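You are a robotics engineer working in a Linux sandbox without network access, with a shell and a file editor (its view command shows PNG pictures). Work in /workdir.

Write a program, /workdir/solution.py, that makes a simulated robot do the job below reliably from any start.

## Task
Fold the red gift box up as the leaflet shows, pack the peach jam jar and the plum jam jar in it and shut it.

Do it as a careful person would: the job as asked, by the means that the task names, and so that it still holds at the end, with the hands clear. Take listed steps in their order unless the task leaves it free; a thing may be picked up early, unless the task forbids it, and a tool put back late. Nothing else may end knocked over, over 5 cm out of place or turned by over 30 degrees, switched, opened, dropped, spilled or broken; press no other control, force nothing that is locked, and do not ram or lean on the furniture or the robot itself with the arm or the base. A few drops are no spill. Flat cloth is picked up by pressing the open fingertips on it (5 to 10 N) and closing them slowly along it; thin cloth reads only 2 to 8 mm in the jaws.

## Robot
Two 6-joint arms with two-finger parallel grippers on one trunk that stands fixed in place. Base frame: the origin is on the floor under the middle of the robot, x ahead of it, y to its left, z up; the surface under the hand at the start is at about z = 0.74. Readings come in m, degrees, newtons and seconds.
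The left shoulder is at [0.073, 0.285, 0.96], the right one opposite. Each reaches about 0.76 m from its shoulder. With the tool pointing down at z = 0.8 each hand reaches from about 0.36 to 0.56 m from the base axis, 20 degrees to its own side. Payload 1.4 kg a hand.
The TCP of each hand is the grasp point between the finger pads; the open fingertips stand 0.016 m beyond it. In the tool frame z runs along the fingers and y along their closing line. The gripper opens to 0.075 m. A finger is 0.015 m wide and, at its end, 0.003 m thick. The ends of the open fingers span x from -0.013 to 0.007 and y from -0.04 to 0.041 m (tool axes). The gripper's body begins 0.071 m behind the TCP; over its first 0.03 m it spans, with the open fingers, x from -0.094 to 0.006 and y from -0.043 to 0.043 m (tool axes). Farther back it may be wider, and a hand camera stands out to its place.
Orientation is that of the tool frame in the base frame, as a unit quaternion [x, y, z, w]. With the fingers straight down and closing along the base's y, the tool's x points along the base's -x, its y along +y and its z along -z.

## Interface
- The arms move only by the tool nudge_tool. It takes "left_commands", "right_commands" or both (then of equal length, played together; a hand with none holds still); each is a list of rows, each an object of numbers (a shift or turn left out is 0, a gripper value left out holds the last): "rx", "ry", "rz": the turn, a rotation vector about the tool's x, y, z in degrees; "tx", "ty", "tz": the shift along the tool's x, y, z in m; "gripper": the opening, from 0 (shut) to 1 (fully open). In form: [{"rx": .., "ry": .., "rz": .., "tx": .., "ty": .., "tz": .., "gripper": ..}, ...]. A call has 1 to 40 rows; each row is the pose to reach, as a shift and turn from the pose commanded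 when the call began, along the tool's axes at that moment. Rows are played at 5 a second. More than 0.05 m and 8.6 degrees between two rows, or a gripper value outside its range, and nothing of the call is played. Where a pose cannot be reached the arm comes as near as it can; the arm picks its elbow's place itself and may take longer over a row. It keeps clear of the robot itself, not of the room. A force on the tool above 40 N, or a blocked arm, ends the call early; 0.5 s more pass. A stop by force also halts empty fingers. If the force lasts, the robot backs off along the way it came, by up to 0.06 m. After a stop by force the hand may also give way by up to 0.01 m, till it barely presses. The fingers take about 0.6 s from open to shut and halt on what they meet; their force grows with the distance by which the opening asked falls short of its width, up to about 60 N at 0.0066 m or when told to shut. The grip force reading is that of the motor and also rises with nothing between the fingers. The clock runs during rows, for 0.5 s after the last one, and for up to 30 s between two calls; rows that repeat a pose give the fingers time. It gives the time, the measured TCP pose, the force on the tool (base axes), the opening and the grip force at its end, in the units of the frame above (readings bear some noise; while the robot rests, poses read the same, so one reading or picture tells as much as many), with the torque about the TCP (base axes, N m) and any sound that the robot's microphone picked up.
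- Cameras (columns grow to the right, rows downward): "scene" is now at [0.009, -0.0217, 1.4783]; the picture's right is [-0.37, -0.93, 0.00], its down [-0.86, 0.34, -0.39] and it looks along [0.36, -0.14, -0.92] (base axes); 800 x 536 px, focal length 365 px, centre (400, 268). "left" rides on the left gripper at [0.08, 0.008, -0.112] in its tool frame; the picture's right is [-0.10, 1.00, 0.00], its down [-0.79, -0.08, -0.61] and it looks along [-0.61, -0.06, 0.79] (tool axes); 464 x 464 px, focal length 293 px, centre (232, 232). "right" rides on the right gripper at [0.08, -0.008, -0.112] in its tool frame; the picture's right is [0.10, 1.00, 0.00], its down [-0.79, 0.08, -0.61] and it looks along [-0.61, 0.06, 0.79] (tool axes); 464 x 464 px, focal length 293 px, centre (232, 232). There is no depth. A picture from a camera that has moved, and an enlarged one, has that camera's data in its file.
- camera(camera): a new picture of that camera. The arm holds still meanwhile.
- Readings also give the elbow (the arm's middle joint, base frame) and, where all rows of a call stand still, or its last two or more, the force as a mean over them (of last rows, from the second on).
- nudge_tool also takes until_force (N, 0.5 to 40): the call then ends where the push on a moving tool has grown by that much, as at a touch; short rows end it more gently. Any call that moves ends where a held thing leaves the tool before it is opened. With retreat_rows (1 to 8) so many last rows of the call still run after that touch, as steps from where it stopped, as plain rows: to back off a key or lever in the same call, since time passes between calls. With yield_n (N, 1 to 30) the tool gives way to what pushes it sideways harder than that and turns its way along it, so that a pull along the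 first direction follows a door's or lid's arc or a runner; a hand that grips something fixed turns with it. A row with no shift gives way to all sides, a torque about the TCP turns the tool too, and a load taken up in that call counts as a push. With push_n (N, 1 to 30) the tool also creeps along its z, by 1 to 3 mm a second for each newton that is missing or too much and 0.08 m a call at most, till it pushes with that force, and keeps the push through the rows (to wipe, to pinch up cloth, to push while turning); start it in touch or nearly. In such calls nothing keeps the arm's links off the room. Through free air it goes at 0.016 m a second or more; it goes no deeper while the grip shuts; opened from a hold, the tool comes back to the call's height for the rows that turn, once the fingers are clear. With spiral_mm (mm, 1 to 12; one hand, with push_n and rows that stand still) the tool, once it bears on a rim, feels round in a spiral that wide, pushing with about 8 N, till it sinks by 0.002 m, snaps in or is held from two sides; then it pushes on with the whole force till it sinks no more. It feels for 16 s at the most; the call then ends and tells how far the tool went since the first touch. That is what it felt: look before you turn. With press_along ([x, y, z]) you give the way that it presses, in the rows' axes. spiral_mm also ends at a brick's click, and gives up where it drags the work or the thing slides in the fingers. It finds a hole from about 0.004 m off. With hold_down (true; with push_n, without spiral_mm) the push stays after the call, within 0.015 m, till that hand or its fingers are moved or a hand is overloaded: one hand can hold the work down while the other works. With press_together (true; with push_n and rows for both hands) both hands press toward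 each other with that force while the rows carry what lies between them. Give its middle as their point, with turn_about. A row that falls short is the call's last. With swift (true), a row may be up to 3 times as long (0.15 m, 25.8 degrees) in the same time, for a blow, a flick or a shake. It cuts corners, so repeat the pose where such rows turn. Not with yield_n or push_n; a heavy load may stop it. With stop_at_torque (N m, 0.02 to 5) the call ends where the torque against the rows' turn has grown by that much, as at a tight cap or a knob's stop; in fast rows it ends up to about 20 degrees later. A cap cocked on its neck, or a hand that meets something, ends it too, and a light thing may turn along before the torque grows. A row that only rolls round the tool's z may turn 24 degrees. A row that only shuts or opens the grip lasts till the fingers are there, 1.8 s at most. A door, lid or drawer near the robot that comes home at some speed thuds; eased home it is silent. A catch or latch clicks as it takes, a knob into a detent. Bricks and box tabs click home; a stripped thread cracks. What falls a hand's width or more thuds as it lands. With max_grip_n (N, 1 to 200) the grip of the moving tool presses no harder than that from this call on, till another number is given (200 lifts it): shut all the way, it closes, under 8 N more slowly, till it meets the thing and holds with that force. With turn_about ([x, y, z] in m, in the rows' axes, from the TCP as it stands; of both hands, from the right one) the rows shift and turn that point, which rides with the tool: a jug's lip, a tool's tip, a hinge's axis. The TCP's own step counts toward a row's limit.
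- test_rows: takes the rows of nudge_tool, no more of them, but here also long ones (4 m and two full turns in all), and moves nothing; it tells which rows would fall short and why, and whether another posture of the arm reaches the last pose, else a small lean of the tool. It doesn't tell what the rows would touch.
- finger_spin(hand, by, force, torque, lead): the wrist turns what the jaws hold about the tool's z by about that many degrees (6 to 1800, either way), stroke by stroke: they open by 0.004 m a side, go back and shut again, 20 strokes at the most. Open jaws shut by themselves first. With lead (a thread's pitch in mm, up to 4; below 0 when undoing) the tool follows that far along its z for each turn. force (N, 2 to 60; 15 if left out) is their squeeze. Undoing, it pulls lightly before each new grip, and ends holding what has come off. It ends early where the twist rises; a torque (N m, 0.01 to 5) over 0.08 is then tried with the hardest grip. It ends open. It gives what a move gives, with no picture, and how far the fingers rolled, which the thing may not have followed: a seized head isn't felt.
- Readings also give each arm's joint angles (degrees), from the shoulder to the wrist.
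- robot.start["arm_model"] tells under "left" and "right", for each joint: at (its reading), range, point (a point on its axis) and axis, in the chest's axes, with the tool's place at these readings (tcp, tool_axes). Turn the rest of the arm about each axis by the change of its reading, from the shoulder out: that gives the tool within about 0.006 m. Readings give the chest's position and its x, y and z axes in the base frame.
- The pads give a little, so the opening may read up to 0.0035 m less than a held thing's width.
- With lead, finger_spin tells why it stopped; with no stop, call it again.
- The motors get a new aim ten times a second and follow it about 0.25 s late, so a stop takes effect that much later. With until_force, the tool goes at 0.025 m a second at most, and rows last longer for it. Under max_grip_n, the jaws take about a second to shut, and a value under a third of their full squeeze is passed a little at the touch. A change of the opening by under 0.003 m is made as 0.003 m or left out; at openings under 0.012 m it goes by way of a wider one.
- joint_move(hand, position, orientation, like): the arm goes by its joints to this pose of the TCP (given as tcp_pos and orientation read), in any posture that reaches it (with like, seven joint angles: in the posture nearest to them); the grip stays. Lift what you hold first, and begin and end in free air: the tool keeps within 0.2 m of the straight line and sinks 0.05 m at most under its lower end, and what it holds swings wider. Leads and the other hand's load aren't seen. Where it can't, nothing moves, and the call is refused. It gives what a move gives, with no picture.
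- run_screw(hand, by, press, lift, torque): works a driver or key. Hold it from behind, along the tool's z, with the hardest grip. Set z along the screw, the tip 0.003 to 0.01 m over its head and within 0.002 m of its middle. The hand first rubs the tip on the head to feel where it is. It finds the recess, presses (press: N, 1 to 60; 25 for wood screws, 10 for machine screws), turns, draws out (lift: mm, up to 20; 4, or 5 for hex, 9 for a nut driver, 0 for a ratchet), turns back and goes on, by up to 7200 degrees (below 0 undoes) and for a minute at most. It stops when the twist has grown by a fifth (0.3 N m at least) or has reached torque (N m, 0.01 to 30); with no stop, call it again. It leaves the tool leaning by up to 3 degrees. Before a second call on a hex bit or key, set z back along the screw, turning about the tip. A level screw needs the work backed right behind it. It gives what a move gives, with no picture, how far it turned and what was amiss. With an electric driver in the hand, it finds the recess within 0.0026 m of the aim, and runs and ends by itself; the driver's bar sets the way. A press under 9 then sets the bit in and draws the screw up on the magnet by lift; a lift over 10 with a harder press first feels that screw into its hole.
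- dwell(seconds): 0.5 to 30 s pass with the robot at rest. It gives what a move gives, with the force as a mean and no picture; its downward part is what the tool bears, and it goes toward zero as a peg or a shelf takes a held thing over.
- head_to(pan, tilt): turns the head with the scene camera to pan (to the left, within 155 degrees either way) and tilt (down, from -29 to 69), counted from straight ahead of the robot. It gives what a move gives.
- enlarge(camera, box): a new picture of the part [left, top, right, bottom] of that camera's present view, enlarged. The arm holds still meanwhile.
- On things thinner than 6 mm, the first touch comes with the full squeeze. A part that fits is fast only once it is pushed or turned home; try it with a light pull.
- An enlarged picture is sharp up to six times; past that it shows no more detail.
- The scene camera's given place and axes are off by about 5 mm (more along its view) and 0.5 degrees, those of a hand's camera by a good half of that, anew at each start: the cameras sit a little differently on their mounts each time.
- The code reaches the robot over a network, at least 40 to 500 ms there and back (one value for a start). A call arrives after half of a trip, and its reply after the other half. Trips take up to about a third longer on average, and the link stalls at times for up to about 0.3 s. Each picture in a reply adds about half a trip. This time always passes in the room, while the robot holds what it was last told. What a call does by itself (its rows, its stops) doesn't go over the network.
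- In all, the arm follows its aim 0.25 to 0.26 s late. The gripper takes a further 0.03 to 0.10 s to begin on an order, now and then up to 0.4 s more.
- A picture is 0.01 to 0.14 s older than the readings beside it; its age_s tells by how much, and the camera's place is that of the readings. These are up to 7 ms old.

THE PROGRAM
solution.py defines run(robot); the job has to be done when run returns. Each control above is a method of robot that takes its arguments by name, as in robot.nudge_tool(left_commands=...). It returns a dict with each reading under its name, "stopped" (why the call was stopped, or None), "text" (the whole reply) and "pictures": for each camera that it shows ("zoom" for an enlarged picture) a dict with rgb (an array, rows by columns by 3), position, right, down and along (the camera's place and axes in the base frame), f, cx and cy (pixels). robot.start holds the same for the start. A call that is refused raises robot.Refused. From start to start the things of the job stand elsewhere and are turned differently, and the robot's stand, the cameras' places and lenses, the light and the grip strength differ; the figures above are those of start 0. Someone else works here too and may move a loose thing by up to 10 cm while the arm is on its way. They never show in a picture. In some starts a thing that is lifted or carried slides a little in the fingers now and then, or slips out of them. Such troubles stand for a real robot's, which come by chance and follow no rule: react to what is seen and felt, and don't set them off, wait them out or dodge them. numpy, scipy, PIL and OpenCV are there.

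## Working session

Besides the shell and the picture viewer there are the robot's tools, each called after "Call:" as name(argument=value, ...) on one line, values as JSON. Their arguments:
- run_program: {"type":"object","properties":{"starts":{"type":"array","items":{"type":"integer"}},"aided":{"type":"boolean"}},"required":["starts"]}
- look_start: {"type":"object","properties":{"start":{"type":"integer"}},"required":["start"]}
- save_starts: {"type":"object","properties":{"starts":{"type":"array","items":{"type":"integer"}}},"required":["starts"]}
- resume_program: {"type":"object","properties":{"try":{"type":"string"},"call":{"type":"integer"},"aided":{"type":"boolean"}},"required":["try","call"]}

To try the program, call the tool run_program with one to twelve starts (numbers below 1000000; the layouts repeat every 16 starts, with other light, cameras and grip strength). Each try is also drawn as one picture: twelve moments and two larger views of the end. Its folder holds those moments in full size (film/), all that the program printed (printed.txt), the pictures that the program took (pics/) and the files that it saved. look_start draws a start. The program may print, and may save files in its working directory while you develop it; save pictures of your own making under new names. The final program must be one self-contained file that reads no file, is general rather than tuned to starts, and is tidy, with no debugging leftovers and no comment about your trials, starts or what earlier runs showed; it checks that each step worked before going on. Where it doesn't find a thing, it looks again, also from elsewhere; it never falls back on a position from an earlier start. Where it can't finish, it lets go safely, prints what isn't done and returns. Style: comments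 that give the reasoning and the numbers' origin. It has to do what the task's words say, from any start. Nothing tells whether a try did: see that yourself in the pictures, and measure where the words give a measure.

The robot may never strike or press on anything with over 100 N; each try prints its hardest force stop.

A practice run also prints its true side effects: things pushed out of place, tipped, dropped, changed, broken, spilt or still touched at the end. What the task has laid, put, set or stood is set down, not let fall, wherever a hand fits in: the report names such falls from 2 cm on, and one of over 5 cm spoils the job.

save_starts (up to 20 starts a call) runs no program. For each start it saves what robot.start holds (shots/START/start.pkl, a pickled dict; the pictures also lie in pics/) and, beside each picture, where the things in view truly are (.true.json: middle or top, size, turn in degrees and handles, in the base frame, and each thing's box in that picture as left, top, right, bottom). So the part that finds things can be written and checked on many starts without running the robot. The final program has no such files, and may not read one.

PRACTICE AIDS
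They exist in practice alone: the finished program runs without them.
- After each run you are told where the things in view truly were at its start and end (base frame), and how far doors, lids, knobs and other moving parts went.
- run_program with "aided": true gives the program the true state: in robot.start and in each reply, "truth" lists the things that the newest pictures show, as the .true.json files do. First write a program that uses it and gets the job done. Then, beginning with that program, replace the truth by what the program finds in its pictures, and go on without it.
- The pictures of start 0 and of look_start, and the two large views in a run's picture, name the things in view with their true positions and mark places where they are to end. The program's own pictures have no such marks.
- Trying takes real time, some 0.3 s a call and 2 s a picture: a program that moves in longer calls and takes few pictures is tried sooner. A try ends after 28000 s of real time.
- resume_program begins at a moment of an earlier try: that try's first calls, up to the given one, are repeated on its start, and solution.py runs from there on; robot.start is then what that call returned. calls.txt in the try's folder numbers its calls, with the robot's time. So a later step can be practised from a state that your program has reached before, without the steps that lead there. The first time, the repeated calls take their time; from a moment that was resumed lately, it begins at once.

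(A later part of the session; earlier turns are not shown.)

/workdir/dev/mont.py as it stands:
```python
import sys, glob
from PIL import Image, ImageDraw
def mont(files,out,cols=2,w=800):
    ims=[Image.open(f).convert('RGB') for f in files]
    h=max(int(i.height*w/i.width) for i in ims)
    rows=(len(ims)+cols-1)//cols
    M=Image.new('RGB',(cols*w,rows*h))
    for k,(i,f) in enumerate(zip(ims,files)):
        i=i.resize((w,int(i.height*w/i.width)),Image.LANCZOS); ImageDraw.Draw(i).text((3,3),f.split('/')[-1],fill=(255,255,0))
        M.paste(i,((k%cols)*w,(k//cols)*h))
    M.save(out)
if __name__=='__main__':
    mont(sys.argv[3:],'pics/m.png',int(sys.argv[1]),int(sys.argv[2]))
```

Call:
run_program(starts=[512,513,514,516,517,519,520,522,523,525,526,527], aided=false)

```text
start 512: the program ran to its end; ended at 934 s after 354 calls; force stops 0; side effects: none; picture: runs/077_start512/film.png
truly, at the start (base frame, m): red gift box middle [0.279, -0.14, 0.741], turned -121.0 degrees; peach jam jar middle [0.415, 0.109, 0.761], turned -147.0 degrees; red gift box inside top [0.283, -0.142, 0.743], turned -121.0 degrees; plum jam jar middle [0.267, -0.422, 0.761], turned 124.0 degrees; red gift box right lid wing middle [0.379, -0.324, 0.741], turned to 0.0 degrees (shut 90.0, open 0.0); red gift box right back ear middle [0.297, -0.285, 0.741], turned to 0.0 degrees (shut 90.0, open 0.0); red gift box right inner wall middle [0.177, -0.314, 0.741], turned to 0.0 degrees (shut 90.0, open 0.0); red gift box right wall top middle [0.195, -0.282, 0.741], turned to 0.0 degrees (shut 90.0, open 0.0); red gift box right outer wall middle [0.214, -0.25, 0.741], turned to -0.0 degrees (shut 90.0, open 0.0); red gift box lid middle [0.434, -0.232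, 0.741], turned to -0.0 degrees (shut 90.0, open 0.0); red gift box tuck flap middle [0.507, -0.275, 0.741], turned to -0.0 degrees (shut 90.0, open 0.0); red gift box back wall middle [0.357, -0.186, 0.741], turned to -0.0 degrees (shut 90.0, open 0.0); red gift box left lid wing middle [0.488, -0.139, 0.741], turned to 0.0 degrees (shut 90.0, open 0.0); red gift box left inner wall middle [0.382, 0.033, 0.741], turned to 0.0 degrees (shut 90.0, open 0.0); red gift box left back ear middle [0.415, -0.087, 0.741], turned to 0.0 degrees (shut 90.0, open 0.0); red gift box front wall middle [0.202, -0.094, 0.741], turned to 0.0 degrees (shut 90.0, open 0.0)
truly, at the end (base frame, m): red gift box middle [0.435, -0.002, 0.741], turned -88.0 degrees; peach jam jar middle [0.426, 0.032, 0.764], turned -175.0 degrees; red gift box left wall top middle [0.432, 0.088, 0.81], turned to 89.3 degrees (shut 90.0, open 0.0); red gift box right wall top middle [0.438, -0.092, 0.81], turned to 89.4 degrees (shut 90.0, open 0.0); red gift box left front ear middle [0.4, 0.087, 0.774], turned to 89.5 degrees (shut 90.0, open 0.0); red gift box right front ear middle [0.406, -0.093, 0.774], turned to 89.5 degrees (shut 90.0, open 0.0)
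truly, parts that move: red gift box right lid wing turns from 90 (shut) to 0 (open) degrees: 0 at the start, 0 to 172 on the way, 103.2 at the end; red gift box right back ear turns from 90 (shut) to 0 (open) degrees: 0 at the start, 0 to 172 on the way, 89.5 at the end; red gift box right inner wall turns from 90 (shut) to 0 (open) degrees: 0 at the start, 0 to 105.5 on the way, 90 at the end; red gift box right wall top turns from 90 (shut) to 0 (open) degrees: 0 at the start, 0 to 99.5 on the way, 89.4 at the end; red gift box right outer wall turns from 90 (shut) to 0 (open) degrees: -0 at the start, -0 to 90.4 on the way, 89.6 at the end; red gift box lid turns from 90 (shut) to 0 (open) degrees: -0 at the start, -0.2 to 91.3 on the way, 91.3 at the end; red gift box tuck flap turns from 90 (shut) to 0 (open) degrees: -0 at the start, -0 to 114.7 on the way, 88.3 at the end; red gift box back wall turns from 90 (shut) to 0 (open) degrees: -0 at the start, -0.1 to 91.1 on the way, 91.1 at the end
calibrate
shift jar peach left
shift jar plum right
begin folding
    broken off: out of reach
begin folding
begin folding
slide
calibrate
turn front ear left
slide
turn front ear right
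slide
raise back ear right
raise back ear left
raise walls
pack jar peach left
pack jar plum right
shut lid
Done: the box is folded, holds both jars and is shut.

start 513: the program ran to its end; ended at 737 s after 338 calls; force stops 0; side effects: none; picture: runs/077_start513/film.png
truly, at the start (base frame, m): red gift box middle [0.523, -0.17, 0.741], turned 17.0 degrees; peach jam jar middle [0.41, 0.271, 0.761], turned -102.0 degrees; red gift box inside top [0.522, -0.166, 0.743], turned 17.0 degrees; plum jam jar middle [0.542, -0.447, 0.761], turned -83.0 degrees; red gift box left lid wing middle [0.368, -0.03, 0.741], turned to 0.0 degrees (shut 90.0, open 0.0); red gift box tuck flap middle [0.446, 0.083, 0.741], turned to -0.0 degrees (shut 90.0, open 0.0); red gift box lid middle [0.471, 0.002, 0.741], turned to -0.0 degrees (shut 90.0, open 0.0); red gift box left back ear middle [0.387, -0.118, 0.741], turned to 0.0 degrees (shut 90.0, open 0.0); red gift box back wall middle [0.496, -0.083, 0.741], turned to -0.0 degrees (shut 90.0, open 0.0); red gift box right lid wing middle [0.573, 0.033, 0.741], turned to 0.0 degrees (shut 90.0, open 0.0); red gift box left outer wall middle [0.401, -0.207, 0.741], turned to -0.0 degrees (shut 90.0, open 0.0); red gift box left wall top middle [0.365, -0.218, 0.741], turned to 0.0 degrees (shut 90.0, open 0.0); red gift box left inner wall middle [0.33, -0.229, 0.741], turned to 0.0 degrees (shut 90.0, open 0.0); red gift box right back ear middle [0.607, -0.051, 0.741], turned to 0.0 degrees (shut 90.0, open 0.0); red gift box left front ear middle [0.439, -0.289, 0.741], turned to -0.0 degrees (shut 90.0, open 0.0); red gift box right outer wall middle [0.645, -0.133, 0.741], turned to -0.0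 degrees (shut 90.0, open 0.0)
truly, at the end (base frame, m): red gift box middle [0.437, 0.002, 0.741], turned -89.0 degrees; peach jam jar middle [0.431, 0.035, 0.764], turned -104.0 degrees; red gift box right wall top middle [0.439, -0.088, 0.81], turned to 89.2 degrees (shut 90.0, open 0.0); red gift box left wall top middle [0.435, 0.092, 0.81], turned to 88.9 degrees (shut 90.0, open 0.0); red gift box right front ear middle [0.408, -0.089, 0.774], turned to 89.5 degrees (shut 90.0, open 0.0); red gift box left front ear middle [0.403, 0.091, 0.774], turned to 89.5 degrees (shut 90.0, open 0.0)
truly, parts that move: red gift box left lid wing turns from 90 (shut) to 0 (open) degrees: 0 at the start, -0.1 to 172 on the way, 99.6 at the end; red gift box tuck flap turns from 90 (shut) to 0 (open) degrees: -0 at the start, -0 to 114.8 on the way, 88.3 at the end; red gift box lid turns from 90 (shut) to 0 (open) degrees: -0 at the start, -1.1 to 91.3 on the way, 91.3 at the end; red gift box left back ear turns from 90 (shut) to 0 (open) degrees: 0 at the start, 0 to 172 on the way, 89.5 at the end; red gift box back wall turns from 90 (shut) to 0 (open) degrees: -0 at the start, -0 to 91.1 on the way, 91.1 at the end; red gift box right lid wing turns from 90 (shut) to 0 (open) degrees: 0 at the start, 0 to 172 on the way, 103.2 at the end; red gift box left outer wall turns from 90 (shut) to 0 (open) degrees: -0 at the start, -0 to 90.4 on the way, 89.6 at the end; red gift box left wall top turns from 90 (shut) to 0 (open) degrees: 0 at the start, 0 to 99.4 on the way, 88.9 at the end
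calibrate
shift jar peach left
    broken off: the peach jar has been moved
shift jar peach left
begin folding
begin folding
slide
calibrate
turn front ear left
turn front ear left
turn front ear right
turn front ear right
raise back ear left
raise back ear right
raise walls
pack jar plum right
pack jar peach left
shut lid
Done: the box is folded, holds both jars and is shut.

start 514: the program ran to its end; ended at 802 s after 360 calls; force stops 0; side effects: none; picture: runs/077_start514/film.png
truly, at the start (base frame, m): red gift box middle [0.408, -0.059, 0.741], turned -94.0 degrees; peach jam jar middle [0.488, 0.273, 0.761], turned -65.0 degrees; red gift box inside top [0.412, -0.059, 0.743], turned -94.0 degrees; plum jam jar middle [0.243, -0.339, 0.761], turned -74.0 degrees; red gift box left front ear middle [0.326, 0.062, 0.741], turned to -0.0 degrees (shut 90.0, open 0.0); red gift box right front ear middle [0.312, -0.168, 0.741], turned to -0.0 degrees (shut 90.0, open 0.0); red gift box right outer wall middle [0.4, -0.186, 0.741], turned to -0.0 degrees (shut 90.0, open 0.0); red gift box right wall top middle [0.397, -0.223, 0.741], turned to 0.0 degrees (shut 90.0, open 0.0); red gift box right inner wall middle [0.395, -0.26, 0.741], turned to 0.0 degrees (shut 90.0, open 0.0); red gift box left wall top middle [0.418, 0.106, 0.741], turned to 0.0 degrees (shut 90.0, open 0.0); red gift box left outer wall middle [0.416, 0.069, 0.741], turned to -0.0 degrees (shut 90.0, open 0.0); red gift box left inner wall middle [0.42, 0.143, 0.741], turned to 0.0 degrees (shut 90.0, open 0.0); red gift box front wall middle [0.318, -0.053, 0.741], turned to 0.0 degrees (shut 90.0, open 0.0); red gift box right back ear middle [0.489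, -0.179, 0.741], turned to 0.0 degrees (shut 90.0, open 0.0); red gift box back wall middle [0.498, -0.064, 0.741], turned to -0.0 degrees (shut 90.0, open 0.0); red gift box left back ear middle [0.504, 0.051, 0.741], turned to 0.0 degrees (shut 90.0, open 0.0)
truly, at the end (base frame, m): red gift box middle [0.443, -0.004, 0.741], turned -90.0 degrees; peach jam jar middle [0.437, 0.03, 0.764], turned -74.0 degrees; red gift box right wall top middle [0.443, -0.094, 0.81], turned to 89.4 degrees (shut 90.0, open 0.0); red gift box left wall top middle [0.443, 0.086, 0.81], turned to 89.6 degrees (shut 90.0, open 0.0); red gift box right front ear middle [0.411, -0.094, 0.774], turned to 89.5 degrees (shut 90.0, open 0.0)
truly, parts that move: red gift box left front ear turns from 90 (shut) to 0 (open) degrees: -0 at the start, -74.3 to 166.5 on the way, 89.5 at the end; red gift box right front ear turns from 90 (shut) to 0 (open) degrees: -0 at the start, -74.3 to 166 on the way, 89.5 at the end; red gift box right outer wall turns from 90 (shut) to 0 (open) degrees: -0 at the start, -0.1 to 90.4 on the way, 89.6 at the end; red gift box right wall top turns from 90 (shut) to 0 (open) degrees: 0 at the start, 0 to 99 on the way, 89.4 at the end; red gift box right inner wall turns from 90 (shut) to 0 (open) degrees: 0 at the start, 0 to 108.9 on the way, 90 at the end; red gift box left wall top turns from 90 (shut) to 0 (open) degrees: 0 at the start, 0 to 99.2 on the way, 89.6 at the end; red gift box left outer wall turns from 90 (shut) to 0 (open) degrees: -0 at the start, -0 to 90.4 on the way, 89.6 at the end; red gift box left inner wall turns from 90 (shut) to 0 (open) degrees: 0 at the start, 0 to 106 on the way, 89.8 at the end
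calibrate
shift jar peach left
shift jar plum right
begin folding
begin folding
begin folding
slide
calibrate
turn front ear left
turn front ear left
turn front ear right
turn front ear right
raise back ear right
raise back ear left
raise walls
pack jar peach left
pack jar plum right
shut lid
Done: the box is folded, holds both jars and is shut.

start 516: the program ran to its end; ended at 778 s after 335 calls; force stops 0; side effects: none; picture: runs/077_start516/film.png
truly, at the start (base frame, m): red gift box middle [0.453, 0.066, 0.741], turned -12.0 degrees; peach jam jar middle [0.511, 0.417, 0.761], turned 83.0 degrees; red gift box inside top [0.454, 0.07, 0.743], turned -12.0 degrees; plum jam jar middle [0.439, -0.266, 0.761], turned 17.0 degrees; red gift box left front ear middle [0.322, 0.003, 0.741], turned to -0.0 degrees (shut 90.0, open 0.0); red gift box front wall middle [0.435, -0.022, 0.741], turned to 0.0 degrees (shut 90.0, open 0.0); red gift box left outer wall middle [0.328, 0.092, 0.741], turned to -0.0 degrees (shut 90.0, open 0.0); red gift box left wall top middle [0.292, 0.1, 0.741], turned to 0.0 degrees (shut 90.0, open 0.0); red gift box left inner wall middle [0.256, 0.108, 0.741], turned to 0.0 degrees (shut 90.0, open 0.0); red gift box right front ear middle [0.547, -0.045, 0.741], turned to -0.0 degrees (shut 90.0, open 0.0); red gift box left back ear middle [0.359, 0.177, 0.741], turned to 0.0 degrees (shut 90.0, open 0.0); red gift box back wall middle [0.472, 0.155, 0.741], turned to -0.0 degrees (shut 90.0, open 0.0); red gift box right outer wall middle [0.578, 0.04, 0.741], turned to -0.0 degrees (shut 90.0, open 0.0); red gift box left lid wing middle [0.385, 0.264, 0.741], turned to 0.0 degrees (shut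 90.0, open 0.0); red gift box right wall top middle [0.615, 0.032, 0.741], turned to 0.0 degrees (shut 90.0, open 0.0); red gift box tuck flap middle [0.508, 0.325, 0.741], turned to -0.0 degrees (shut 90.0, open 0.0)
truly, at the end (base frame, m): red gift box middle [0.448, 0.007, 0.741], turned -91.0 degrees; peach jam jar middle [0.441, 0.041, 0.764], turned 82.0 degrees; red gift box right wall top middle [0.447, -0.083, 0.81], turned to 89.0 degrees (shut 90.0, open 0.0); red gift box left wall top middle [0.449, 0.097, 0.81], turned to 89.4 degrees (shut 90.0, open 0.0); red gift box right front ear middle [0.415, -0.083, 0.774], turned to 89.5 degrees (shut 90.0, open 0.0); red gift box left front ear middle [0.417, 0.097, 0.774], turned to 89.5 degrees (shut 90.0, open 0.0)
truly, parts that move: red gift box left front ear turns from 90 (shut) to 0 (open) degrees: -0 at the start, -73.7 to 165.4 on the way, 89.5 at the end; red gift box front wall turns from 90 (shut) to 0 (open) degrees: 0 at the start, 0 to 160.1 on the way, 89.3 at the end; red gift box left outer wall turns from 90 (shut) to 0 (open) degrees: -0 at the start, -0 to 90.4 on the way, 89.6 at the end; red gift box left wall top turns from 90 (shut) to 0 (open) degrees: 0 at the start, 0 to 99.5 on the way, 89.4 at the end; red gift box left inner wall turns from 90 (shut) to 0 (open) degrees: 0 at the start, 0 to 107.1 on the way, 90 at the end; red gift box right front ear turns from 90 (shut) to 0 (open) degrees: -0 at the start, -73.7 to 165.8 on the way, 89.5 at the end; red gift box left back ear turns from 90 (shut) to 0 (open) degrees: 0 at the start, 0 to 172 on the way, 89.5 at the end; red gift box back wall turns from 90 (shut) to 0 (open) degrees: -0 at the start, -0 to 91.1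 on the way, 91.1 at the end
calibrate
shift jar peach left
shift jar plum right
begin folding
slide
calibrate
turn front ear left
turn front ear left
turn front ear right
turn front ear right
raise back ear left
raise back ear right
raise walls
pack jar peach left
pack jar plum right
shut lid
Done: the box is folded, holds both jars and is shut.

start 517: the program ran to its end; ended at 868 s after 366 calls; force stops 0; side effects: none; picture: runs/077_start517/film.png
truly, at the start (base frame, m): red gift box middle [0.429, -0.06, 0.741], turned -59.0 degrees; peach jam jar middle [0.455, 0.321, 0.761], turned -147.0 degrees; red gift box inside top [0.432, -0.058, 0.743], turned -59.0 degrees; plum jam jar middle [0.441, -0.363, 0.761], turned 106.0 degrees; red gift box left inner wall middle [0.325, 0.113, 0.741], turned to 0.0 degrees (shut 90.0, open 0.0); red gift box left wall top middle [0.344, 0.081, 0.741], turned to 0.0 degrees (shut 90.0, open 0.0); red gift box right front ear middle [0.412, -0.205, 0.741], turned to -0.0 degrees (shut 90.0, open 0.0); red gift box left outer wall middle [0.363, 0.049, 0.741], turned to -0.0 degrees (shut 90.0, open 0.0); red gift box front wall middle [0.351, -0.107, 0.741], turned to 0.0 degrees (shut 90.0, open 0.0); red gift box left front ear middle [0.293, -0.008, 0.741], turned to -0.0 degrees (shut 90.0, open 0.0); red gift box left back ear middle [0.446, 0.084, 0.741], turned to 0.0 degrees (shut 90.0, open 0.0); red gift box right outer wall middle [0.494, -0.169, 0.741], turned to -0.0 degrees (shut 90.0, open 0.0); red gift box right wall top middle [0.514, -0.201, 0.741], turned to 0.0 degrees (shut 90.0, open 0.0); red gift box right inner wall middle [0.533, -0.233, 0.741], turned to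 0.0 degrees (shut 90.0, open 0.0); red gift box left lid wing middle [0.527, 0.124, 0.741], turned to 0.0 degrees (shut 90.0, open 0.0); red gift box back wall middle [0.506, -0.013, 0.741], turned to -0.0 degrees (shut 90.0, open 0.0)
truly, at the end (base frame, m): red gift box middle [0.435, -0.002, 0.741], turned -91.0 degrees; peach jam jar middle [0.427, 0.034, 0.764], turned -178.0 degrees; red gift box right wall top middle [0.433, -0.092, 0.81], turned to 90.2 degrees (shut 90.0, open 0.0); red gift box right front ear middle [0.402, -0.091, 0.774], turned to 89.5 degrees (shut 90.0, open 0.0); red gift box left wall top middle [0.437, 0.089, 0.81], turned to 89.1 degrees (shut 90.0, open 0.0)
truly, parts that move: red gift box left inner wall turns from 90 (shut) to 0 (open) degrees: 0 at the start, 0 to 108.1 on the way, 90.3 at the end; red gift box left wall top turns from 90 (shut) to 0 (open) degrees: 0 at the start, 0 to 99.3 on the way, 89.1 at the end; red gift box right front ear turns from 90 (shut) to 0 (open) degrees: -0 at the start, -73.4 to 165.6 on the way, 89.5 at the end; red gift box left outer wall turns from 90 (shut) to 0 (open) degrees: -0 at the start, -0 to 90.4 on the way, 89.6 at the end; red gift box front wall turns from 90 (shut) to 0 (open) degrees: 0 at the start, 0 to 160 on the way, 89.3 at the end; red gift box left front ear turns from 90 (shut) to 0 (open) degrees: -0 at the start, -73.4 to 164.8 on the way, 89.5 at the end; red gift box left back ear turns from 90 (shut) to 0 (open) degrees: 0 at the start, 0 to 172 on the way, 89.5 at the end; red gift box right outer wall turns from 90 (shut) to 0 (open) degrees: -0 at the start, -0.2 to 90.4 on the way, 89.6 at the end
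calibrate
shift jar peach left
shift jar plum right
begin folding
begin folding
begin folding
slide
calibrate
turn front ear left
turn front ear left
turn front ear right
turn front ear right
raise back ear left
raise back ear right
raise walls
pack jar peach left
pack jar plum right
    broken off: the plum jar has been moved
pack jar plum right
shut lid
Done: the box is folded, holds both jars and is shut.

start 519: the program ran to its end; ended at 821 s after 326 calls; force stops 0; side effects: none; picture: runs/077_start519/film.png
truly, at the start (base frame, m): red gift box middle [0.398, -0.094, 0.741], turned 178.0 degrees; peach jam jar middle [0.338, 0.173, 0.761], turned 95.0 degrees; red gift box inside top [0.398, -0.098, 0.743], turned 178.0 degrees; plum jam jar middle [0.26, -0.433, 0.761], turned -97.0 degrees; red gift box right front ear middle [0.286, -0.001, 0.741], turned to -0.0 degrees (shut 90.0, open 0.0); red gift box tuck flap middle [0.389, -0.359, 0.741], turned to -0.0 degrees (shut 90.0, open 0.0); red gift box right lid wing middle [0.285, -0.27, 0.741], turned to 0.0 degrees (shut 90.0, open 0.0); red gift box lid middle [0.392, -0.274, 0.741], turned to -0.0 degrees (shut 90.0, open 0.0); red gift box right outer wall middle [0.271, -0.09, 0.741], turned to -0.0 degrees (shut 90.0, open 0.0); red gift box right wall top middle [0.233, -0.089, 0.741], turned to 0.0 degrees (shut 90.0, open 0.0); red gift box right inner wall middle [0.197, -0.088, 0.741], turned to 0.0 degrees (shut 90.0, open 0.0); red gift box front wall middle [0.401, -0.004, 0.741], turned to 0.0 degrees (shut 90.0, open 0.0); red gift box right back ear middle [0.28, -0.179, 0.741], turned to 0.0 degrees (shut 90.0, open 0.0); red gift box back wall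 middle [0.395, -0.185, 0.741], turned to -0.0 degrees (shut 90.0, open 0.0); red gift box left lid wing middle [0.499, -0.277, 0.741], turned to 0.0 degrees (shut 90.0, open 0.0); red gift box left back ear middle [0.51, -0.187, 0.741], turned to 0.0 degrees (shut 90.0, open 0.0)
truly, at the end (base frame, m): red gift box middle [0.422, -0.005, 0.741], turned -88.0 degrees; peach jam jar middle [0.407, 0.029, 0.764], turned 66.0 degrees; red gift box right wall top middle [0.426, -0.096, 0.81], turned to 89.6 degrees (shut 90.0, open 0.0); red gift box left wall top middle [0.419, 0.085, 0.81], turned to 85.2 degrees (shut 90.0, open 0.0); red gift box right front ear middle [0.394, -0.097, 0.774], turned to 89.5 degrees (shut 90.0, open 0.0); red gift box left front ear middle [0.388, 0.084, 0.774], turned to 89.5 degrees (shut 90.0, open 0.0)
truly, parts that move: red gift box right front ear turns from 90 (shut) to 0 (open) degrees: -0 at the start, -72.5 to 164.9 on the way, 89.5 at the end; red gift box tuck flap turns from 90 (shut) to 0 (open) degrees: -0 at the start, -0 to 114.7 on the way, 88.3 at the end; red gift box right lid wing turns from 90 (shut) to 0 (open) degrees: 0 at the start, 0 to 172 on the way, 103.2 at the end; red gift box lid turns from 90 (shut) to 0 (open) degrees: -0 at the start, -1.2 to 91.4 on the way, 91.3 at the end; red gift box right outer wall turns from 90 (shut) to 0 (open) degrees: -0 at the start, -0.2 to 90.4 on the way, 89.6 at the end; red gift box right wall top turns from 90 (shut) to 0 (open) degrees: 0 at the start, 0 to 99.5 on the way, 89.6 at the end; red gift box right inner wall turns from 90 (shut) to 0 (open) degrees: 0 at the start, 0 to 107.2 on the way, 89.7 at the end; red gift box front wall turns from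 90 (shut) to 0 (open) degrees: 0 at the start, 0 to 160 on the way, 89.3 at the end
calibrate
shift jar peach left
shift jar plum right
begin folding
slide
calibrate
turn front ear left
turn front ear left
turn front ear right
turn front ear right
raise back ear left
raise back ear right
raise walls
pack jar peach left
pack jar plum right
shut lid
Done: the box is folded, holds both jars and is shut.

start 520: the program ran to its end; ended at 910 s after 364 calls; force stops 0; side effects: none; picture: runs/077_start520/film.png
truly, at the start (base frame, m): red gift box middle [0.434, 0.086, 0.741], turned 155.0 degrees; peach jam jar middle [0.303, 0.28, 0.761], turned 113.0 degrees; red gift box inside top [0.433, 0.082, 0.743], turned 155.0 degrees; plum jam jar middle [0.407, -0.349, 0.761], turned -129.0 degrees; red gift box right outer wall middle [0.318, 0.139, 0.741], turned to -0.0 degrees (shut 90.0, open 0.0); red gift box right front ear middle [0.367, 0.215, 0.741], turned to -0.0 degrees (shut 90.0, open 0.0); red gift box right wall top middle [0.284, 0.154, 0.741], turned to -0.0 degrees (shut 90.0, open 0.0); red gift box right inner wall middle [0.251, 0.17, 0.741], turned to -0.0 degrees (shut 90.0, open 0.0); red gift box front wall middle [0.472, 0.168, 0.741], turned to 0.0 degrees (shut 90.0, open 0.0); red gift box right back ear middle [0.293, 0.053, 0.741], turned to 0.0 degrees (shut 90.0, open 0.0); red gift box back wall middle [0.397, 0.003, 0.741], turned to -0.0 degrees (shut 90.0, open 0.0); red gift box right lid wing middle [0.262, -0.033, 0.741], turned to 0.0 degrees (shut 90.0, open 0.0); red gift box left front ear middle [0.576, 0.119, 0.741], turned to -0.0 degrees (shut 90.0, open 0.0); red gift box left outer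 wall middle [0.55, 0.033, 0.741], turned to -0.0 degrees (shut 90.0, open 0.0); red gift box lid middle [0.36, -0.077, 0.741], turned to -0.0 degrees (shut 90.0, open 0.0); red gift box left back ear middle [0.502, -0.043, 0.741], turned to 0.0 degrees (shut 90.0, open 0.0)
truly, at the end (base frame, m): red gift box middle [0.454, 0.006, 0.741], turned -91.0 degrees; peach jam jar middle [0.439, 0.041, 0.764], turned 112.0 degrees; red gift box left wall top middle [0.455, 0.096, 0.81], turned to 89.7 degrees (shut 90.0, open 0.0); red gift box right wall top middle [0.453, -0.084, 0.809], turned to 90.7 degrees (shut 90.0, open 0.0); red gift box left front ear middle [0.424, 0.097, 0.774], turned to 89.5 degrees (shut 90.0, open 0.0)
truly, parts that move: red gift box right outer wall turns from 90 (shut) to 0 (open) degrees: -0 at the start, -0 to 90.4 on the way, 89.6 at the end; red gift box right front ear turns from 90 (shut) to 0 (open) degrees: -0 at the start, -74.5 to 165.6 on the way, 89.5 at the end; red gift box right wall top turns from 90 (shut) to 0 (open) degrees: -0 at the start, -0 to 99.6 on the way, 90.7 at the end; red gift box right inner wall turns from 90 (shut) to 0 (open) degrees: -0 at the start, -0 to 99 on the way, 88.7 at the end; red gift box front wall turns from 90 (shut) to 0 (open) degrees: 0 at the start, 0 to 160.5 on the way, 89.3 at the end; red gift box right back ear turns from 90 (shut) to 0 (open) degrees: 0 at the start, 0 to 172 on the way, 89.5 at the end; red gift box back wall turns from 90 (shut) to 0 (open) degrees: -0 at the start, -0 to 91.1 on the way, 91.1 at the end; red gift box right lid wing turns from 90 (shut) to 0 (open) degrees: 0 at the start, 0 to 172 on the way, 103.2 at the end
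calibrate
shift jar peach left
shift jar plum right
begin folding
slide
slide
calibrate
turn front ear left
turn front ear left
turn front ear right
turn front ear right
raise back ear left
raise back ear right
raise walls
pack jar peach left
pack jar plum right
shut lid
    broken off: the left wing is not in the jaws
shut lid
Done: the box is folded, holds both jars and is shut.

start 522: the program ran to its end; ended at 761 s after 340 calls; force stops 0; side effects: none; picture: runs/077_start522/film.png
truly, at the start (base frame, m): red gift box middle [0.473, 0.114, 0.741], turned 180.0 degrees; peach jam jar middle [0.351, 0.377, 0.761], turned -92.0 degrees; red gift box inside top [0.473, 0.11, 0.743], turned 180.0 degrees; plum jam jar middle [0.421, -0.369, 0.761], turned 124.0 degrees; red gift box right wall top middle [0.308, 0.115, 0.741], turned to 0.0 degrees (shut 90.0, open 0.0); red gift box right inner wall middle [0.271, 0.115, 0.741], turned to 0.0 degrees (shut 90.0, open 0.0); red gift box right outer wall middle [0.345, 0.114, 0.741], turned to -0.0 degrees (shut 90.0, open 0.0); red gift box right front ear middle [0.358, 0.204, 0.741], turned to -0.0 degrees (shut 90.0, open 0.0); red gift box right back ear middle [0.358, 0.025, 0.741], turned to 0.0 degrees (shut 90.0, open 0.0); red gift box front wall middle [0.473, 0.204, 0.741], turned to 0.0 degrees (shut 90.0, open 0.0); red gift box back wall middle [0.473, 0.023, 0.741], turned to -0.0 degrees (shut 90.0, open 0.0); red gift box right lid wing middle [0.365, -0.065, 0.741], turned to 0.0 degrees (shut 90.0, open 0.0); red gift box lid middle [0.472, -0.065, 0.741], turned to -0.0 degrees (shut 90.0, open 0.0); red gift box left front ear middle [0.588, 0.203, 0.741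], turned to -0.0 degrees (shut 90.0, open 0.0); red gift box left outer wall middle [0.601, 0.114, 0.741], turned to -0.0 degrees (shut 90.0, open 0.0); red gift box tuck flap middle [0.472, -0.151, 0.741], turned to -0.0 degrees (shut 90.0, open 0.0)
truly, at the end (base frame, m): red gift box middle [0.437, 0.015, 0.741], turned -89.0 degrees; peach jam jar middle [0.431, 0.05, 0.764], turned -121.0 degrees; red gift box left wall top middle [0.435, 0.106, 0.81], turned to 89.4 degrees (shut 90.0, open 0.0); red gift box left front ear middle [0.404, 0.105, 0.774], turned to 89.5 degrees (shut 90.0, open 0.0); red gift box right wall top middle [0.439, -0.075, 0.81], turned to 89.3 degrees (shut 90.0, open 0.0); red gift box right front ear middle [0.408, -0.075, 0.774], turned to 89.5 degrees (shut 90.0, open 0.0)
truly, parts that move: red gift box right wall top turns from 90 (shut) to 0 (open) degrees: 0 at the start, 0 to 99.2 on the way, 89.3 at the end; red gift box right inner wall turns from 90 (shut) to 0 (open) degrees: 0 at the start, 0 to 103.9 on the way, 90.1 at the end; red gift box right outer wall turns from 90 (shut) to 0 (open) degrees: -0 at the start, -0.8 to 90.4 on the way, 89.6 at the end; red gift box right front ear turns from 90 (shut) to 0 (open) degrees: -0 at the start, -49.4 to 165.1 on the way, 89.5 at the end; red gift box right back ear turns from 90 (shut) to 0 (open) degrees: 0 at the start, 0 to 172 on the way, 89.5 at the end; red gift box front wall turns from 90 (shut) to 0 (open) degrees: 0 at the start, 0 to 153.3 on the way, 89.3 at the end; red gift box back wall turns from 90 (shut) to 0 (open) degrees: -0 at the start, -0.1 to 91.1 on the way, 91.1 at the end; red gift box right lid wing turns from 90 (shut) to 0 (open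) degrees: 0 at the start, 0 to 172 on the way, 103.2 at the end
calibrate
shift jar peach left
shift jar plum right
begin folding
begin folding
slide
calibrate
turn front ear left
turn front ear left
turn front ear right
turn front ear right
raise back ear left
raise back ear right
raise walls
pack jar peach left
pack jar plum right
shut lid
Done: the box is folded, holds both jars and is shut.

start 523: the program ran to its end; ended at 855 s after 367 calls; force stops 0; side effects: none; picture: runs/077_start523/film.png
truly, at the start (base frame, m): red gift box middle [0.411, 0.088, 0.741], turned -87.0 degrees; peach jam jar middle [0.526, 0.279, 0.761], turned -118.0 degrees; red gift box inside top [0.415, 0.088, 0.743], turned -87.0 degrees; plum jam jar middle [0.279, -0.309, 0.761], turned 103.0 degrees; red gift box right front ear middle [0.328, -0.031, 0.741], turned to -0.0 degrees (shut 90.0, open 0.0); red gift box right wall top middle [0.419, -0.077, 0.741], turned to 0.0 degrees (shut 90.0, open 0.0); red gift box right outer wall middle [0.417, -0.039, 0.741], turned to -0.0 degrees (shut 90.0, open 0.0); red gift box right inner wall middle [0.421, -0.113, 0.741], turned to 0.0 degrees (shut 90.0, open 0.0); red gift box front wall middle [0.321, 0.084, 0.741], turned to 0.0 degrees (shut 90.0, open 0.0); red gift box left inner wall middle [0.401, 0.289, 0.741], turned to 0.0 degrees (shut 90.0, open 0.0); red gift box right back ear middle [0.506, -0.023, 0.741], turned to 0.0 degrees (shut 90.0, open 0.0); red gift box left wall top middle [0.403, 0.253, 0.741], turned to 0.0 degrees (shut 90.0, open 0.0); red gift box left front ear middle [0.317, 0.199, 0.741], turned to -0.0 degrees (shut 90.0, open 0.0); red gift box back wall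 middle [0.502, 0.092, 0.741], turned to -0.0 degrees (shut 90.0, open 0.0); red gift box left outer wall middle [0.405, 0.215, 0.741], turned to -0.0 degrees (shut 90.0, open 0.0); red gift box right lid wing middle [0.596, -0.011, 0.741], turned to 0.0 degrees (shut 90.0, open 0.0)
truly, at the end (base frame, m): red gift box middle [0.442, -0.005, 0.741], turned -92.0 degrees; peach jam jar middle [0.434, 0.03, 0.764], turned -119.0 degrees; red gift box right wall top middle [0.44, -0.095, 0.81], turned to 89.0 degrees (shut 90.0, open 0.0); red gift box left wall top middle [0.445, 0.085, 0.81], turned to 89.5 degrees (shut 90.0, open 0.0); red gift box right front ear middle [0.408, -0.094, 0.774], turned to 89.5 degrees (shut 90.0, open 0.0); red gift box left front ear middle [0.414, 0.086, 0.774], turned to 89.5 degrees (shut 90.0, open 0.0)
truly, parts that move: red gift box right front ear turns from 90 (shut) to 0 (open) degrees: -0 at the start, -74.5 to 166.5 on the way, 89.5 at the end; red gift box right wall top turns from 90 (shut) to 0 (open) degrees: 0 at the start, 0 to 99.3 on the way, 89 at the end; red gift box right outer wall turns from 90 (shut) to 0 (open) degrees: -0 at the start, -0.4 to 90.4 on the way, 89.6 at the end; red gift box right inner wall turns from 90 (shut) to 0 (open) degrees: 0 at the start, 0 to 110.1 on the way, 90.4 at the end; red gift box front wall turns from 90 (shut) to 0 (open) degrees: 0 at the start, 0 to 160.3 on the way, 89.3 at the end; red gift box left inner wall turns from 90 (shut) to 0 (open) degrees: 0 at the start, 0 to 107.1 on the way, 89.8 at the end; red gift box right back ear turns from 90 (shut) to 0 (open) degrees: 0 at the start, 0 to 172 on the way, 89.5 at the end; red gift box left wall top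 turns from 90 (shut) to 0 (open) degrees: 0 at the start, 0 to 99.4 on the way, 89.5 at the end
calibrate
shift jar peach left
shift jar plum right
begin folding
begin folding
begin folding
begin folding
slide
calibrate
turn front ear left
turn front ear left
turn front ear right
turn front ear right
raise back ear right
raise back ear left
raise walls
pack jar peach left
pack jar plum right
shut lid
Done: the box is folded, holds both jars and is shut.

start 525: the program ran to its end; ended at 858 s after 367 calls; force stops 0; side effects: none; picture: runs/077_start525/film.png
truly, at the start (base frame, m): red gift box middle [0.393, 0.063, 0.741], turned -83.0 degrees; peach jam jar middle [0.379, 0.373, 0.761], turned 123.0 degrees; red gift box inside top [0.397, 0.063, 0.743], turned -83.0 degrees; plum jam jar middle [0.475, -0.242, 0.761], turned 105.0 degrees; red gift box right front ear middle [0.318, -0.062, 0.741], turned to -0.0 degrees (shut 90.0, open 0.0); red gift box right outer wall middle [0.408, -0.064, 0.741], turned to -0.0 degrees (shut 90.0, open 0.0); red gift box right wall top middle [0.412, -0.101, 0.741], turned to 0.0 degrees (shut 90.0, open 0.0); red gift box right inner wall middle [0.416, -0.137, 0.741], turned to 0.0 degrees (shut 90.0, open 0.0); red gift box front wall middle [0.303, 0.053, 0.741], turned to 0.0 degrees (shut 90.0, open 0.0); red gift box left front ear middle [0.291, 0.167, 0.741], turned to -0.0 degrees (shut 90.0, open 0.0); red gift box right back ear middle [0.495, -0.041, 0.741], turned to 0.0 degrees (shut 90.0, open 0.0); red gift box left outer wall middle [0.378, 0.19, 0.741], turned to -0.0 degrees (shut 90.0, open 0.0); red gift box left wall top middle [0.374, 0.227, 0.741], turned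 to 0.0 degrees (shut 90.0, open 0.0); red gift box left inner wall middle [0.37, 0.263, 0.741], turned to 0.0 degrees (shut 90.0, open 0.0); red gift box back wall middle [0.483, 0.073, 0.741], turned to -0.0 degrees (shut 90.0, open 0.0); red gift box left back ear middle [0.468, 0.188, 0.741], turned to 0.0 degrees (shut 90.0, open 0.0)
truly, at the end (base frame, m): red gift box middle [0.436, -0.003, 0.741], turned -89.0 degrees; peach jam jar middle [0.424, 0.03, 0.764], turned 125.0 degrees; red gift box left wall top middle [0.434, 0.087, 0.81], turned to 88.9 degrees (shut 90.0, open 0.0); red gift box right wall top middle [0.438, -0.094, 0.809], turned to 90.5 degrees (shut 90.0, open 0.0); red gift box right front ear middle [0.406, -0.094, 0.774], turned to 89.5 degrees (shut 90.0, open 0.0); red gift box left front ear middle [0.402, 0.086, 0.774], turned to 89.5 degrees (shut 90.0, open 0.0)
truly, parts that move: red gift box right front ear turns from 90 (shut) to 0 (open) degrees: -0 at the start, -74.6 to 166 on the way, 89.5 at the end; red gift box right outer wall turns from 90 (shut) to 0 (open) degrees: -0 at the start, -0.4 to 90.4 on the way, 89.6 at the end; red gift box right wall top turns from 90 (shut) to 0 (open) degrees: 0 at the start, 0 to 99.5 on the way, 90.5 at the end; red gift box right inner wall turns from 90 (shut) to 0 (open) degrees: 0 at the start, 0 to 100.8 on the way, 88.9 at the end; red gift box front wall turns from 90 (shut) to 0 (open) degrees: 0 at the start, 0 to 160.3 on the way, 89.3 at the end; red gift box left front ear turns from 90 (shut) to 0 (open) degrees: -0 at the start, -74.6 to 166.3 on the way, 89.5 at the end; red gift box right back ear turns from 90 (shut) to 0 (open) degrees: 0 at the start,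 0 to 172 on the way, 89.5 at the end; red gift box left outer wall turns from 90 (shut) to 0 (open) degrees: -0 at the start, -0.5 to 90.4 on the way, 89.6 at the end
calibrate
shift jar peach left
shift jar plum right
begin folding
begin folding
begin folding
begin folding
slide
calibrate
turn front ear left
turn front ear left
turn front ear right
turn front ear right
raise back ear right
raise back ear left
raise walls
pack jar peach left
pack jar plum right
shut lid
Done: the box is folded, holds both jars and is shut.

start 526: the program ran to its end; ended at 806 s after 369 calls; force stops 0; side effects: none; picture: runs/077_start526/film.png
truly, at the start (base frame, m): red gift box middle [0.374, 0.066, 0.741], turned 176.0 degrees; peach jam jar middle [0.348, 0.435, 0.761], turned -14.0 degrees; red gift box inside top [0.374, 0.062, 0.743], turned 176.0 degrees; plum jam jar middle [0.409, -0.286, 0.761], turned -45.0 degrees; red gift box front wall middle [0.38, 0.156, 0.741], turned to 0.0 degrees (shut 90.0, open 0.0); red gift box right front ear middle [0.265, 0.162, 0.741], turned to -0.0 degrees (shut 90.0, open 0.0); red gift box left front ear middle [0.495, 0.147, 0.741], turned to -0.0 degrees (shut 90.0, open 0.0); red gift box right outer wall middle [0.247, 0.074, 0.741], turned to -0.0 degrees (shut 90.0, open 0.0); red gift box right wall top middle [0.21, 0.077, 0.741], turned to -0.0 degrees (shut 90.0, open 0.0); red gift box left outer wall middle [0.501, 0.057, 0.741], turned to -0.0 degrees (shut 90.0, open 0.0); red gift box right inner wall middle [0.173, 0.079, 0.741], turned to -0.0 degrees (shut 90.0, open 0.0); red gift box tuck flap middle [0.356, -0.198, 0.741], turned to -0.0 degrees (shut 90.0, open 0.0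); red gift box back wall middle [0.368, -0.025, 0.741], turned to -0.0 degrees (shut 90.0, open 0.0); red gift box left wall top middle [0.539, 0.055, 0.741], turned to 0.0 degrees (shut 90.0, open 0.0); red gift box right back ear middle [0.253, -0.015, 0.741], turned to 0.0 degrees (shut 90.0, open 0.0); red gift box left inner wall middle [0.575, 0.052, 0.741], turned to 0.0 degrees (shut 90.0, open 0.0)
truly, at the end (base frame, m): red gift box middle [0.433, 0.007, 0.741], turned -88.0 degrees; peach jam jar middle [0.418, 0.043, 0.764], turned -40.0 degrees; red gift box left wall top middle [0.43, 0.097, 0.81], turned to 89.2 degrees (shut 90.0, open 0.0); red gift box right wall top middle [0.437, -0.083, 0.81], turned to 88.9 degrees (shut 90.0, open 0.0); red gift box right front ear middle [0.405, -0.084, 0.774], turned to 89.5 degrees (shut 90.0, open 0.0); red gift box left front ear middle [0.398, 0.096, 0.774], turned to 89.5 degrees (shut 90.0, open 0.0)
truly, parts that move: red gift box front wall turns from 90 (shut) to 0 (open) degrees: 0 at the start, 0 to 159.9 on the way, 89.3 at the end; red gift box right front ear turns from 90 (shut) to 0 (open) degrees: -0 at the start, -72.3 to 165.9 on the way, 89.5 at the end; red gift box left front ear turns from 90 (shut) to 0 (open) degrees: -0 at the start, -72.3 to 166.6 on the way, 89.5 at the end; red gift box right outer wall turns from 90 (shut) to 0 (open) degrees: -0 at the start, -0.2 to 90.4 on the way, 89.6 at the end; red gift box right wall top turns from 90 (shut) to 0 (open) degrees: -0 at the start, -0.1 to 98.2 on the way, 88.9 at the end; red gift box left outer wall turns from 90 (shut) to 0 (open) degrees: -0 at the start, -0 to 90.4 on the way, 89.6 at the end; red gift box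 right inner wall turns from 90 (shut) to 0 (open) degrees: -0 at the start, -0 to 110.3 on the way, 90.5 at the end; red gift box tuck flap turns from 90 (shut) to 0 (open) degrees: -0 at the start, -0 to 114.8 on the way, 88.3 at the end
calibrate
shift jar plum right
begin folding
slide
calibrate
turn front ear left
turn front ear left
turn front ear right
turn front ear right
raise back ear left
raise back ear right
raise walls
pack jar peach left
    broken off: the peach jar has been moved
pack jar peach left
pack jar plum right
    broken off: the box has been moved
slide
pack jar peach left
pack jar plum right
shut lid
Done: the box is folded, holds both jars and is shut.

start 527: the program ran to its end; ended at 751 s after 337 calls; force stops 0; side effects: none; picture: runs/077_start527/film.png
truly, at the start (base frame, m): red gift box middle [0.385, -0.063, 0.741], turned -7.0 degrees; peach jam jar middle [0.396, 0.323, 0.761], turned -144.0 degrees; red gift box inside top [0.385, -0.059, 0.743], turned -7.0 degrees; plum jam jar middle [0.282, -0.354, 0.761], turned -50.0 degrees; red gift box left front ear middle [0.26, -0.138, 0.741], turned to -0.0 degrees (shut 90.0, open 0.0); red gift box front wall middle [0.374, -0.152, 0.741], turned to 0.0 degrees (shut 90.0, open 0.0); red gift box left back ear middle [0.281, 0.039, 0.741], turned to 0.0 degrees (shut 90.0, open 0.0); red gift box left lid wing middle [0.3, 0.128, 0.741], turned to 0.0 degrees (shut 90.0, open 0.0); red gift box left outer wall middle [0.258, -0.048, 0.741], turned to -0.0 degrees (shut 90.0, open 0.0); red gift box left wall top middle [0.221, -0.043, 0.741], turned to -0.0 degrees (shut 90.0, open 0.0); red gift box left inner wall middle [0.184, -0.039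, 0.741], turned to -0.0 degrees (shut 90.0, open 0.0); red gift box back wall middle [0.395, 0.027, 0.741], turned to -0.0 degrees (shut 90.0, open 0.0); red gift box lid middle [0.406, 0.115, 0.741], turned to -0.0 degrees (shut 90.0, open 0.0); red gift box right front ear middle [0.488, -0.165, 0.741], turned to -0.0 degrees (shut 90.0, open 0.0); red gift box tuck flap middle [0.416, 0.2, 0.741], turned to -0.0 degrees (shut 90.0, open 0.0); red gift box right outer wall middle [0.511, -0.078, 0.741], turned to -0.0 degrees (shut 90.0, open 0.0)
truly, at the end (base frame, m): red gift box middle [0.445, 0.001, 0.741], turned -92.0 degrees; peach jam jar middle [0.441, 0.038, 0.764], turned -149.0 degrees; red gift box right wall top middle [0.442, -0.089, 0.81], turned to 90.0 degrees (shut 90.0, open 0.0); red gift box left wall top middle [0.449, 0.091, 0.81], turned to 89.7 degrees (shut 90.0, open 0.0)
truly, parts that move: red gift box left front ear turns from 90 (shut) to 0 (open) degrees: -0 at the start, -74.6 to 166 on the way, 89.5 at the end; red gift box front wall turns from 90 (shut) to 0 (open) degrees: 0 at the start, 0 to 160.3 on the way, 89.2 at the end; red gift box left back ear turns from 90 (shut) to 0 (open) degrees: 0 at the start, 0 to 172 on the way, 89.5 at the end; red gift box left lid wing turns from 90 (shut) to 0 (open) degrees: 0 at the start, 0 to 172 on the way, 99.1 at the end; red gift box left outer wall turns from 90 (shut) to 0 (open) degrees: -0 at the start, -0 to 90.4 on the way, 89.6 at the end; red gift box left wall top turns from 90 (shut) to 0 (open) degrees: -0 at the start, -0 to 98.5 on the way, 89.7 at the end; red gift box left inner wall turns from 90 (shut) to 0 (open) degrees: -0 at the start, -0 to 98.9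 on the way, 89.7 at the end; red gift box back wall turns from 90 (shut) to 0 (open) degrees: -0 at the start, -0 to 91.1 on the way, 91.1 at the end
calibrate
shift jar peach left
shift jar plum right
begin folding
slide
calibrate
turn front ear left
turn front ear left
turn front ear right
turn front ear right
raise back ear left
raise back ear right
raise walls
pack jar peach left
pack jar plum right
shut lid
Done: the box is folded, holds both jars and is shut.
```

```bash
cd /workdir; cmp solution.py dev/old/final_v5.py && cmp solution.py runs/077_start512/solution.py && echo same; E=""; J=""; for s in 512 513 514 516 517 519 520 522 523 525 526 527; do d=runs/077_start$s/pics; E="$E $(ls $d/*_zoom.png | tail -1)"; J="$J $(ls $d/*_zoom.png | tail -3 | head -1)"; done; python3 dev/mont.py 4 400 $J; cp pics/m.png pics/m_jars.png; python3 dev/mont.py 4 400 $E; ls runs/077_start519/pics | grep png | tail -16 | tr '\n' ' '
```

```text
same
283_zoom.png 303_zoom.png 304_scene.png 306_left.png 309_zoom.png 312_zoom.png 316_zoom.png 317_scene.png 319_right.png 322_zoom.png 325_zoom.png 329_zoom.png 330_scene.png 332_zoom.png 367_zoom.png 368_scene.png 
```

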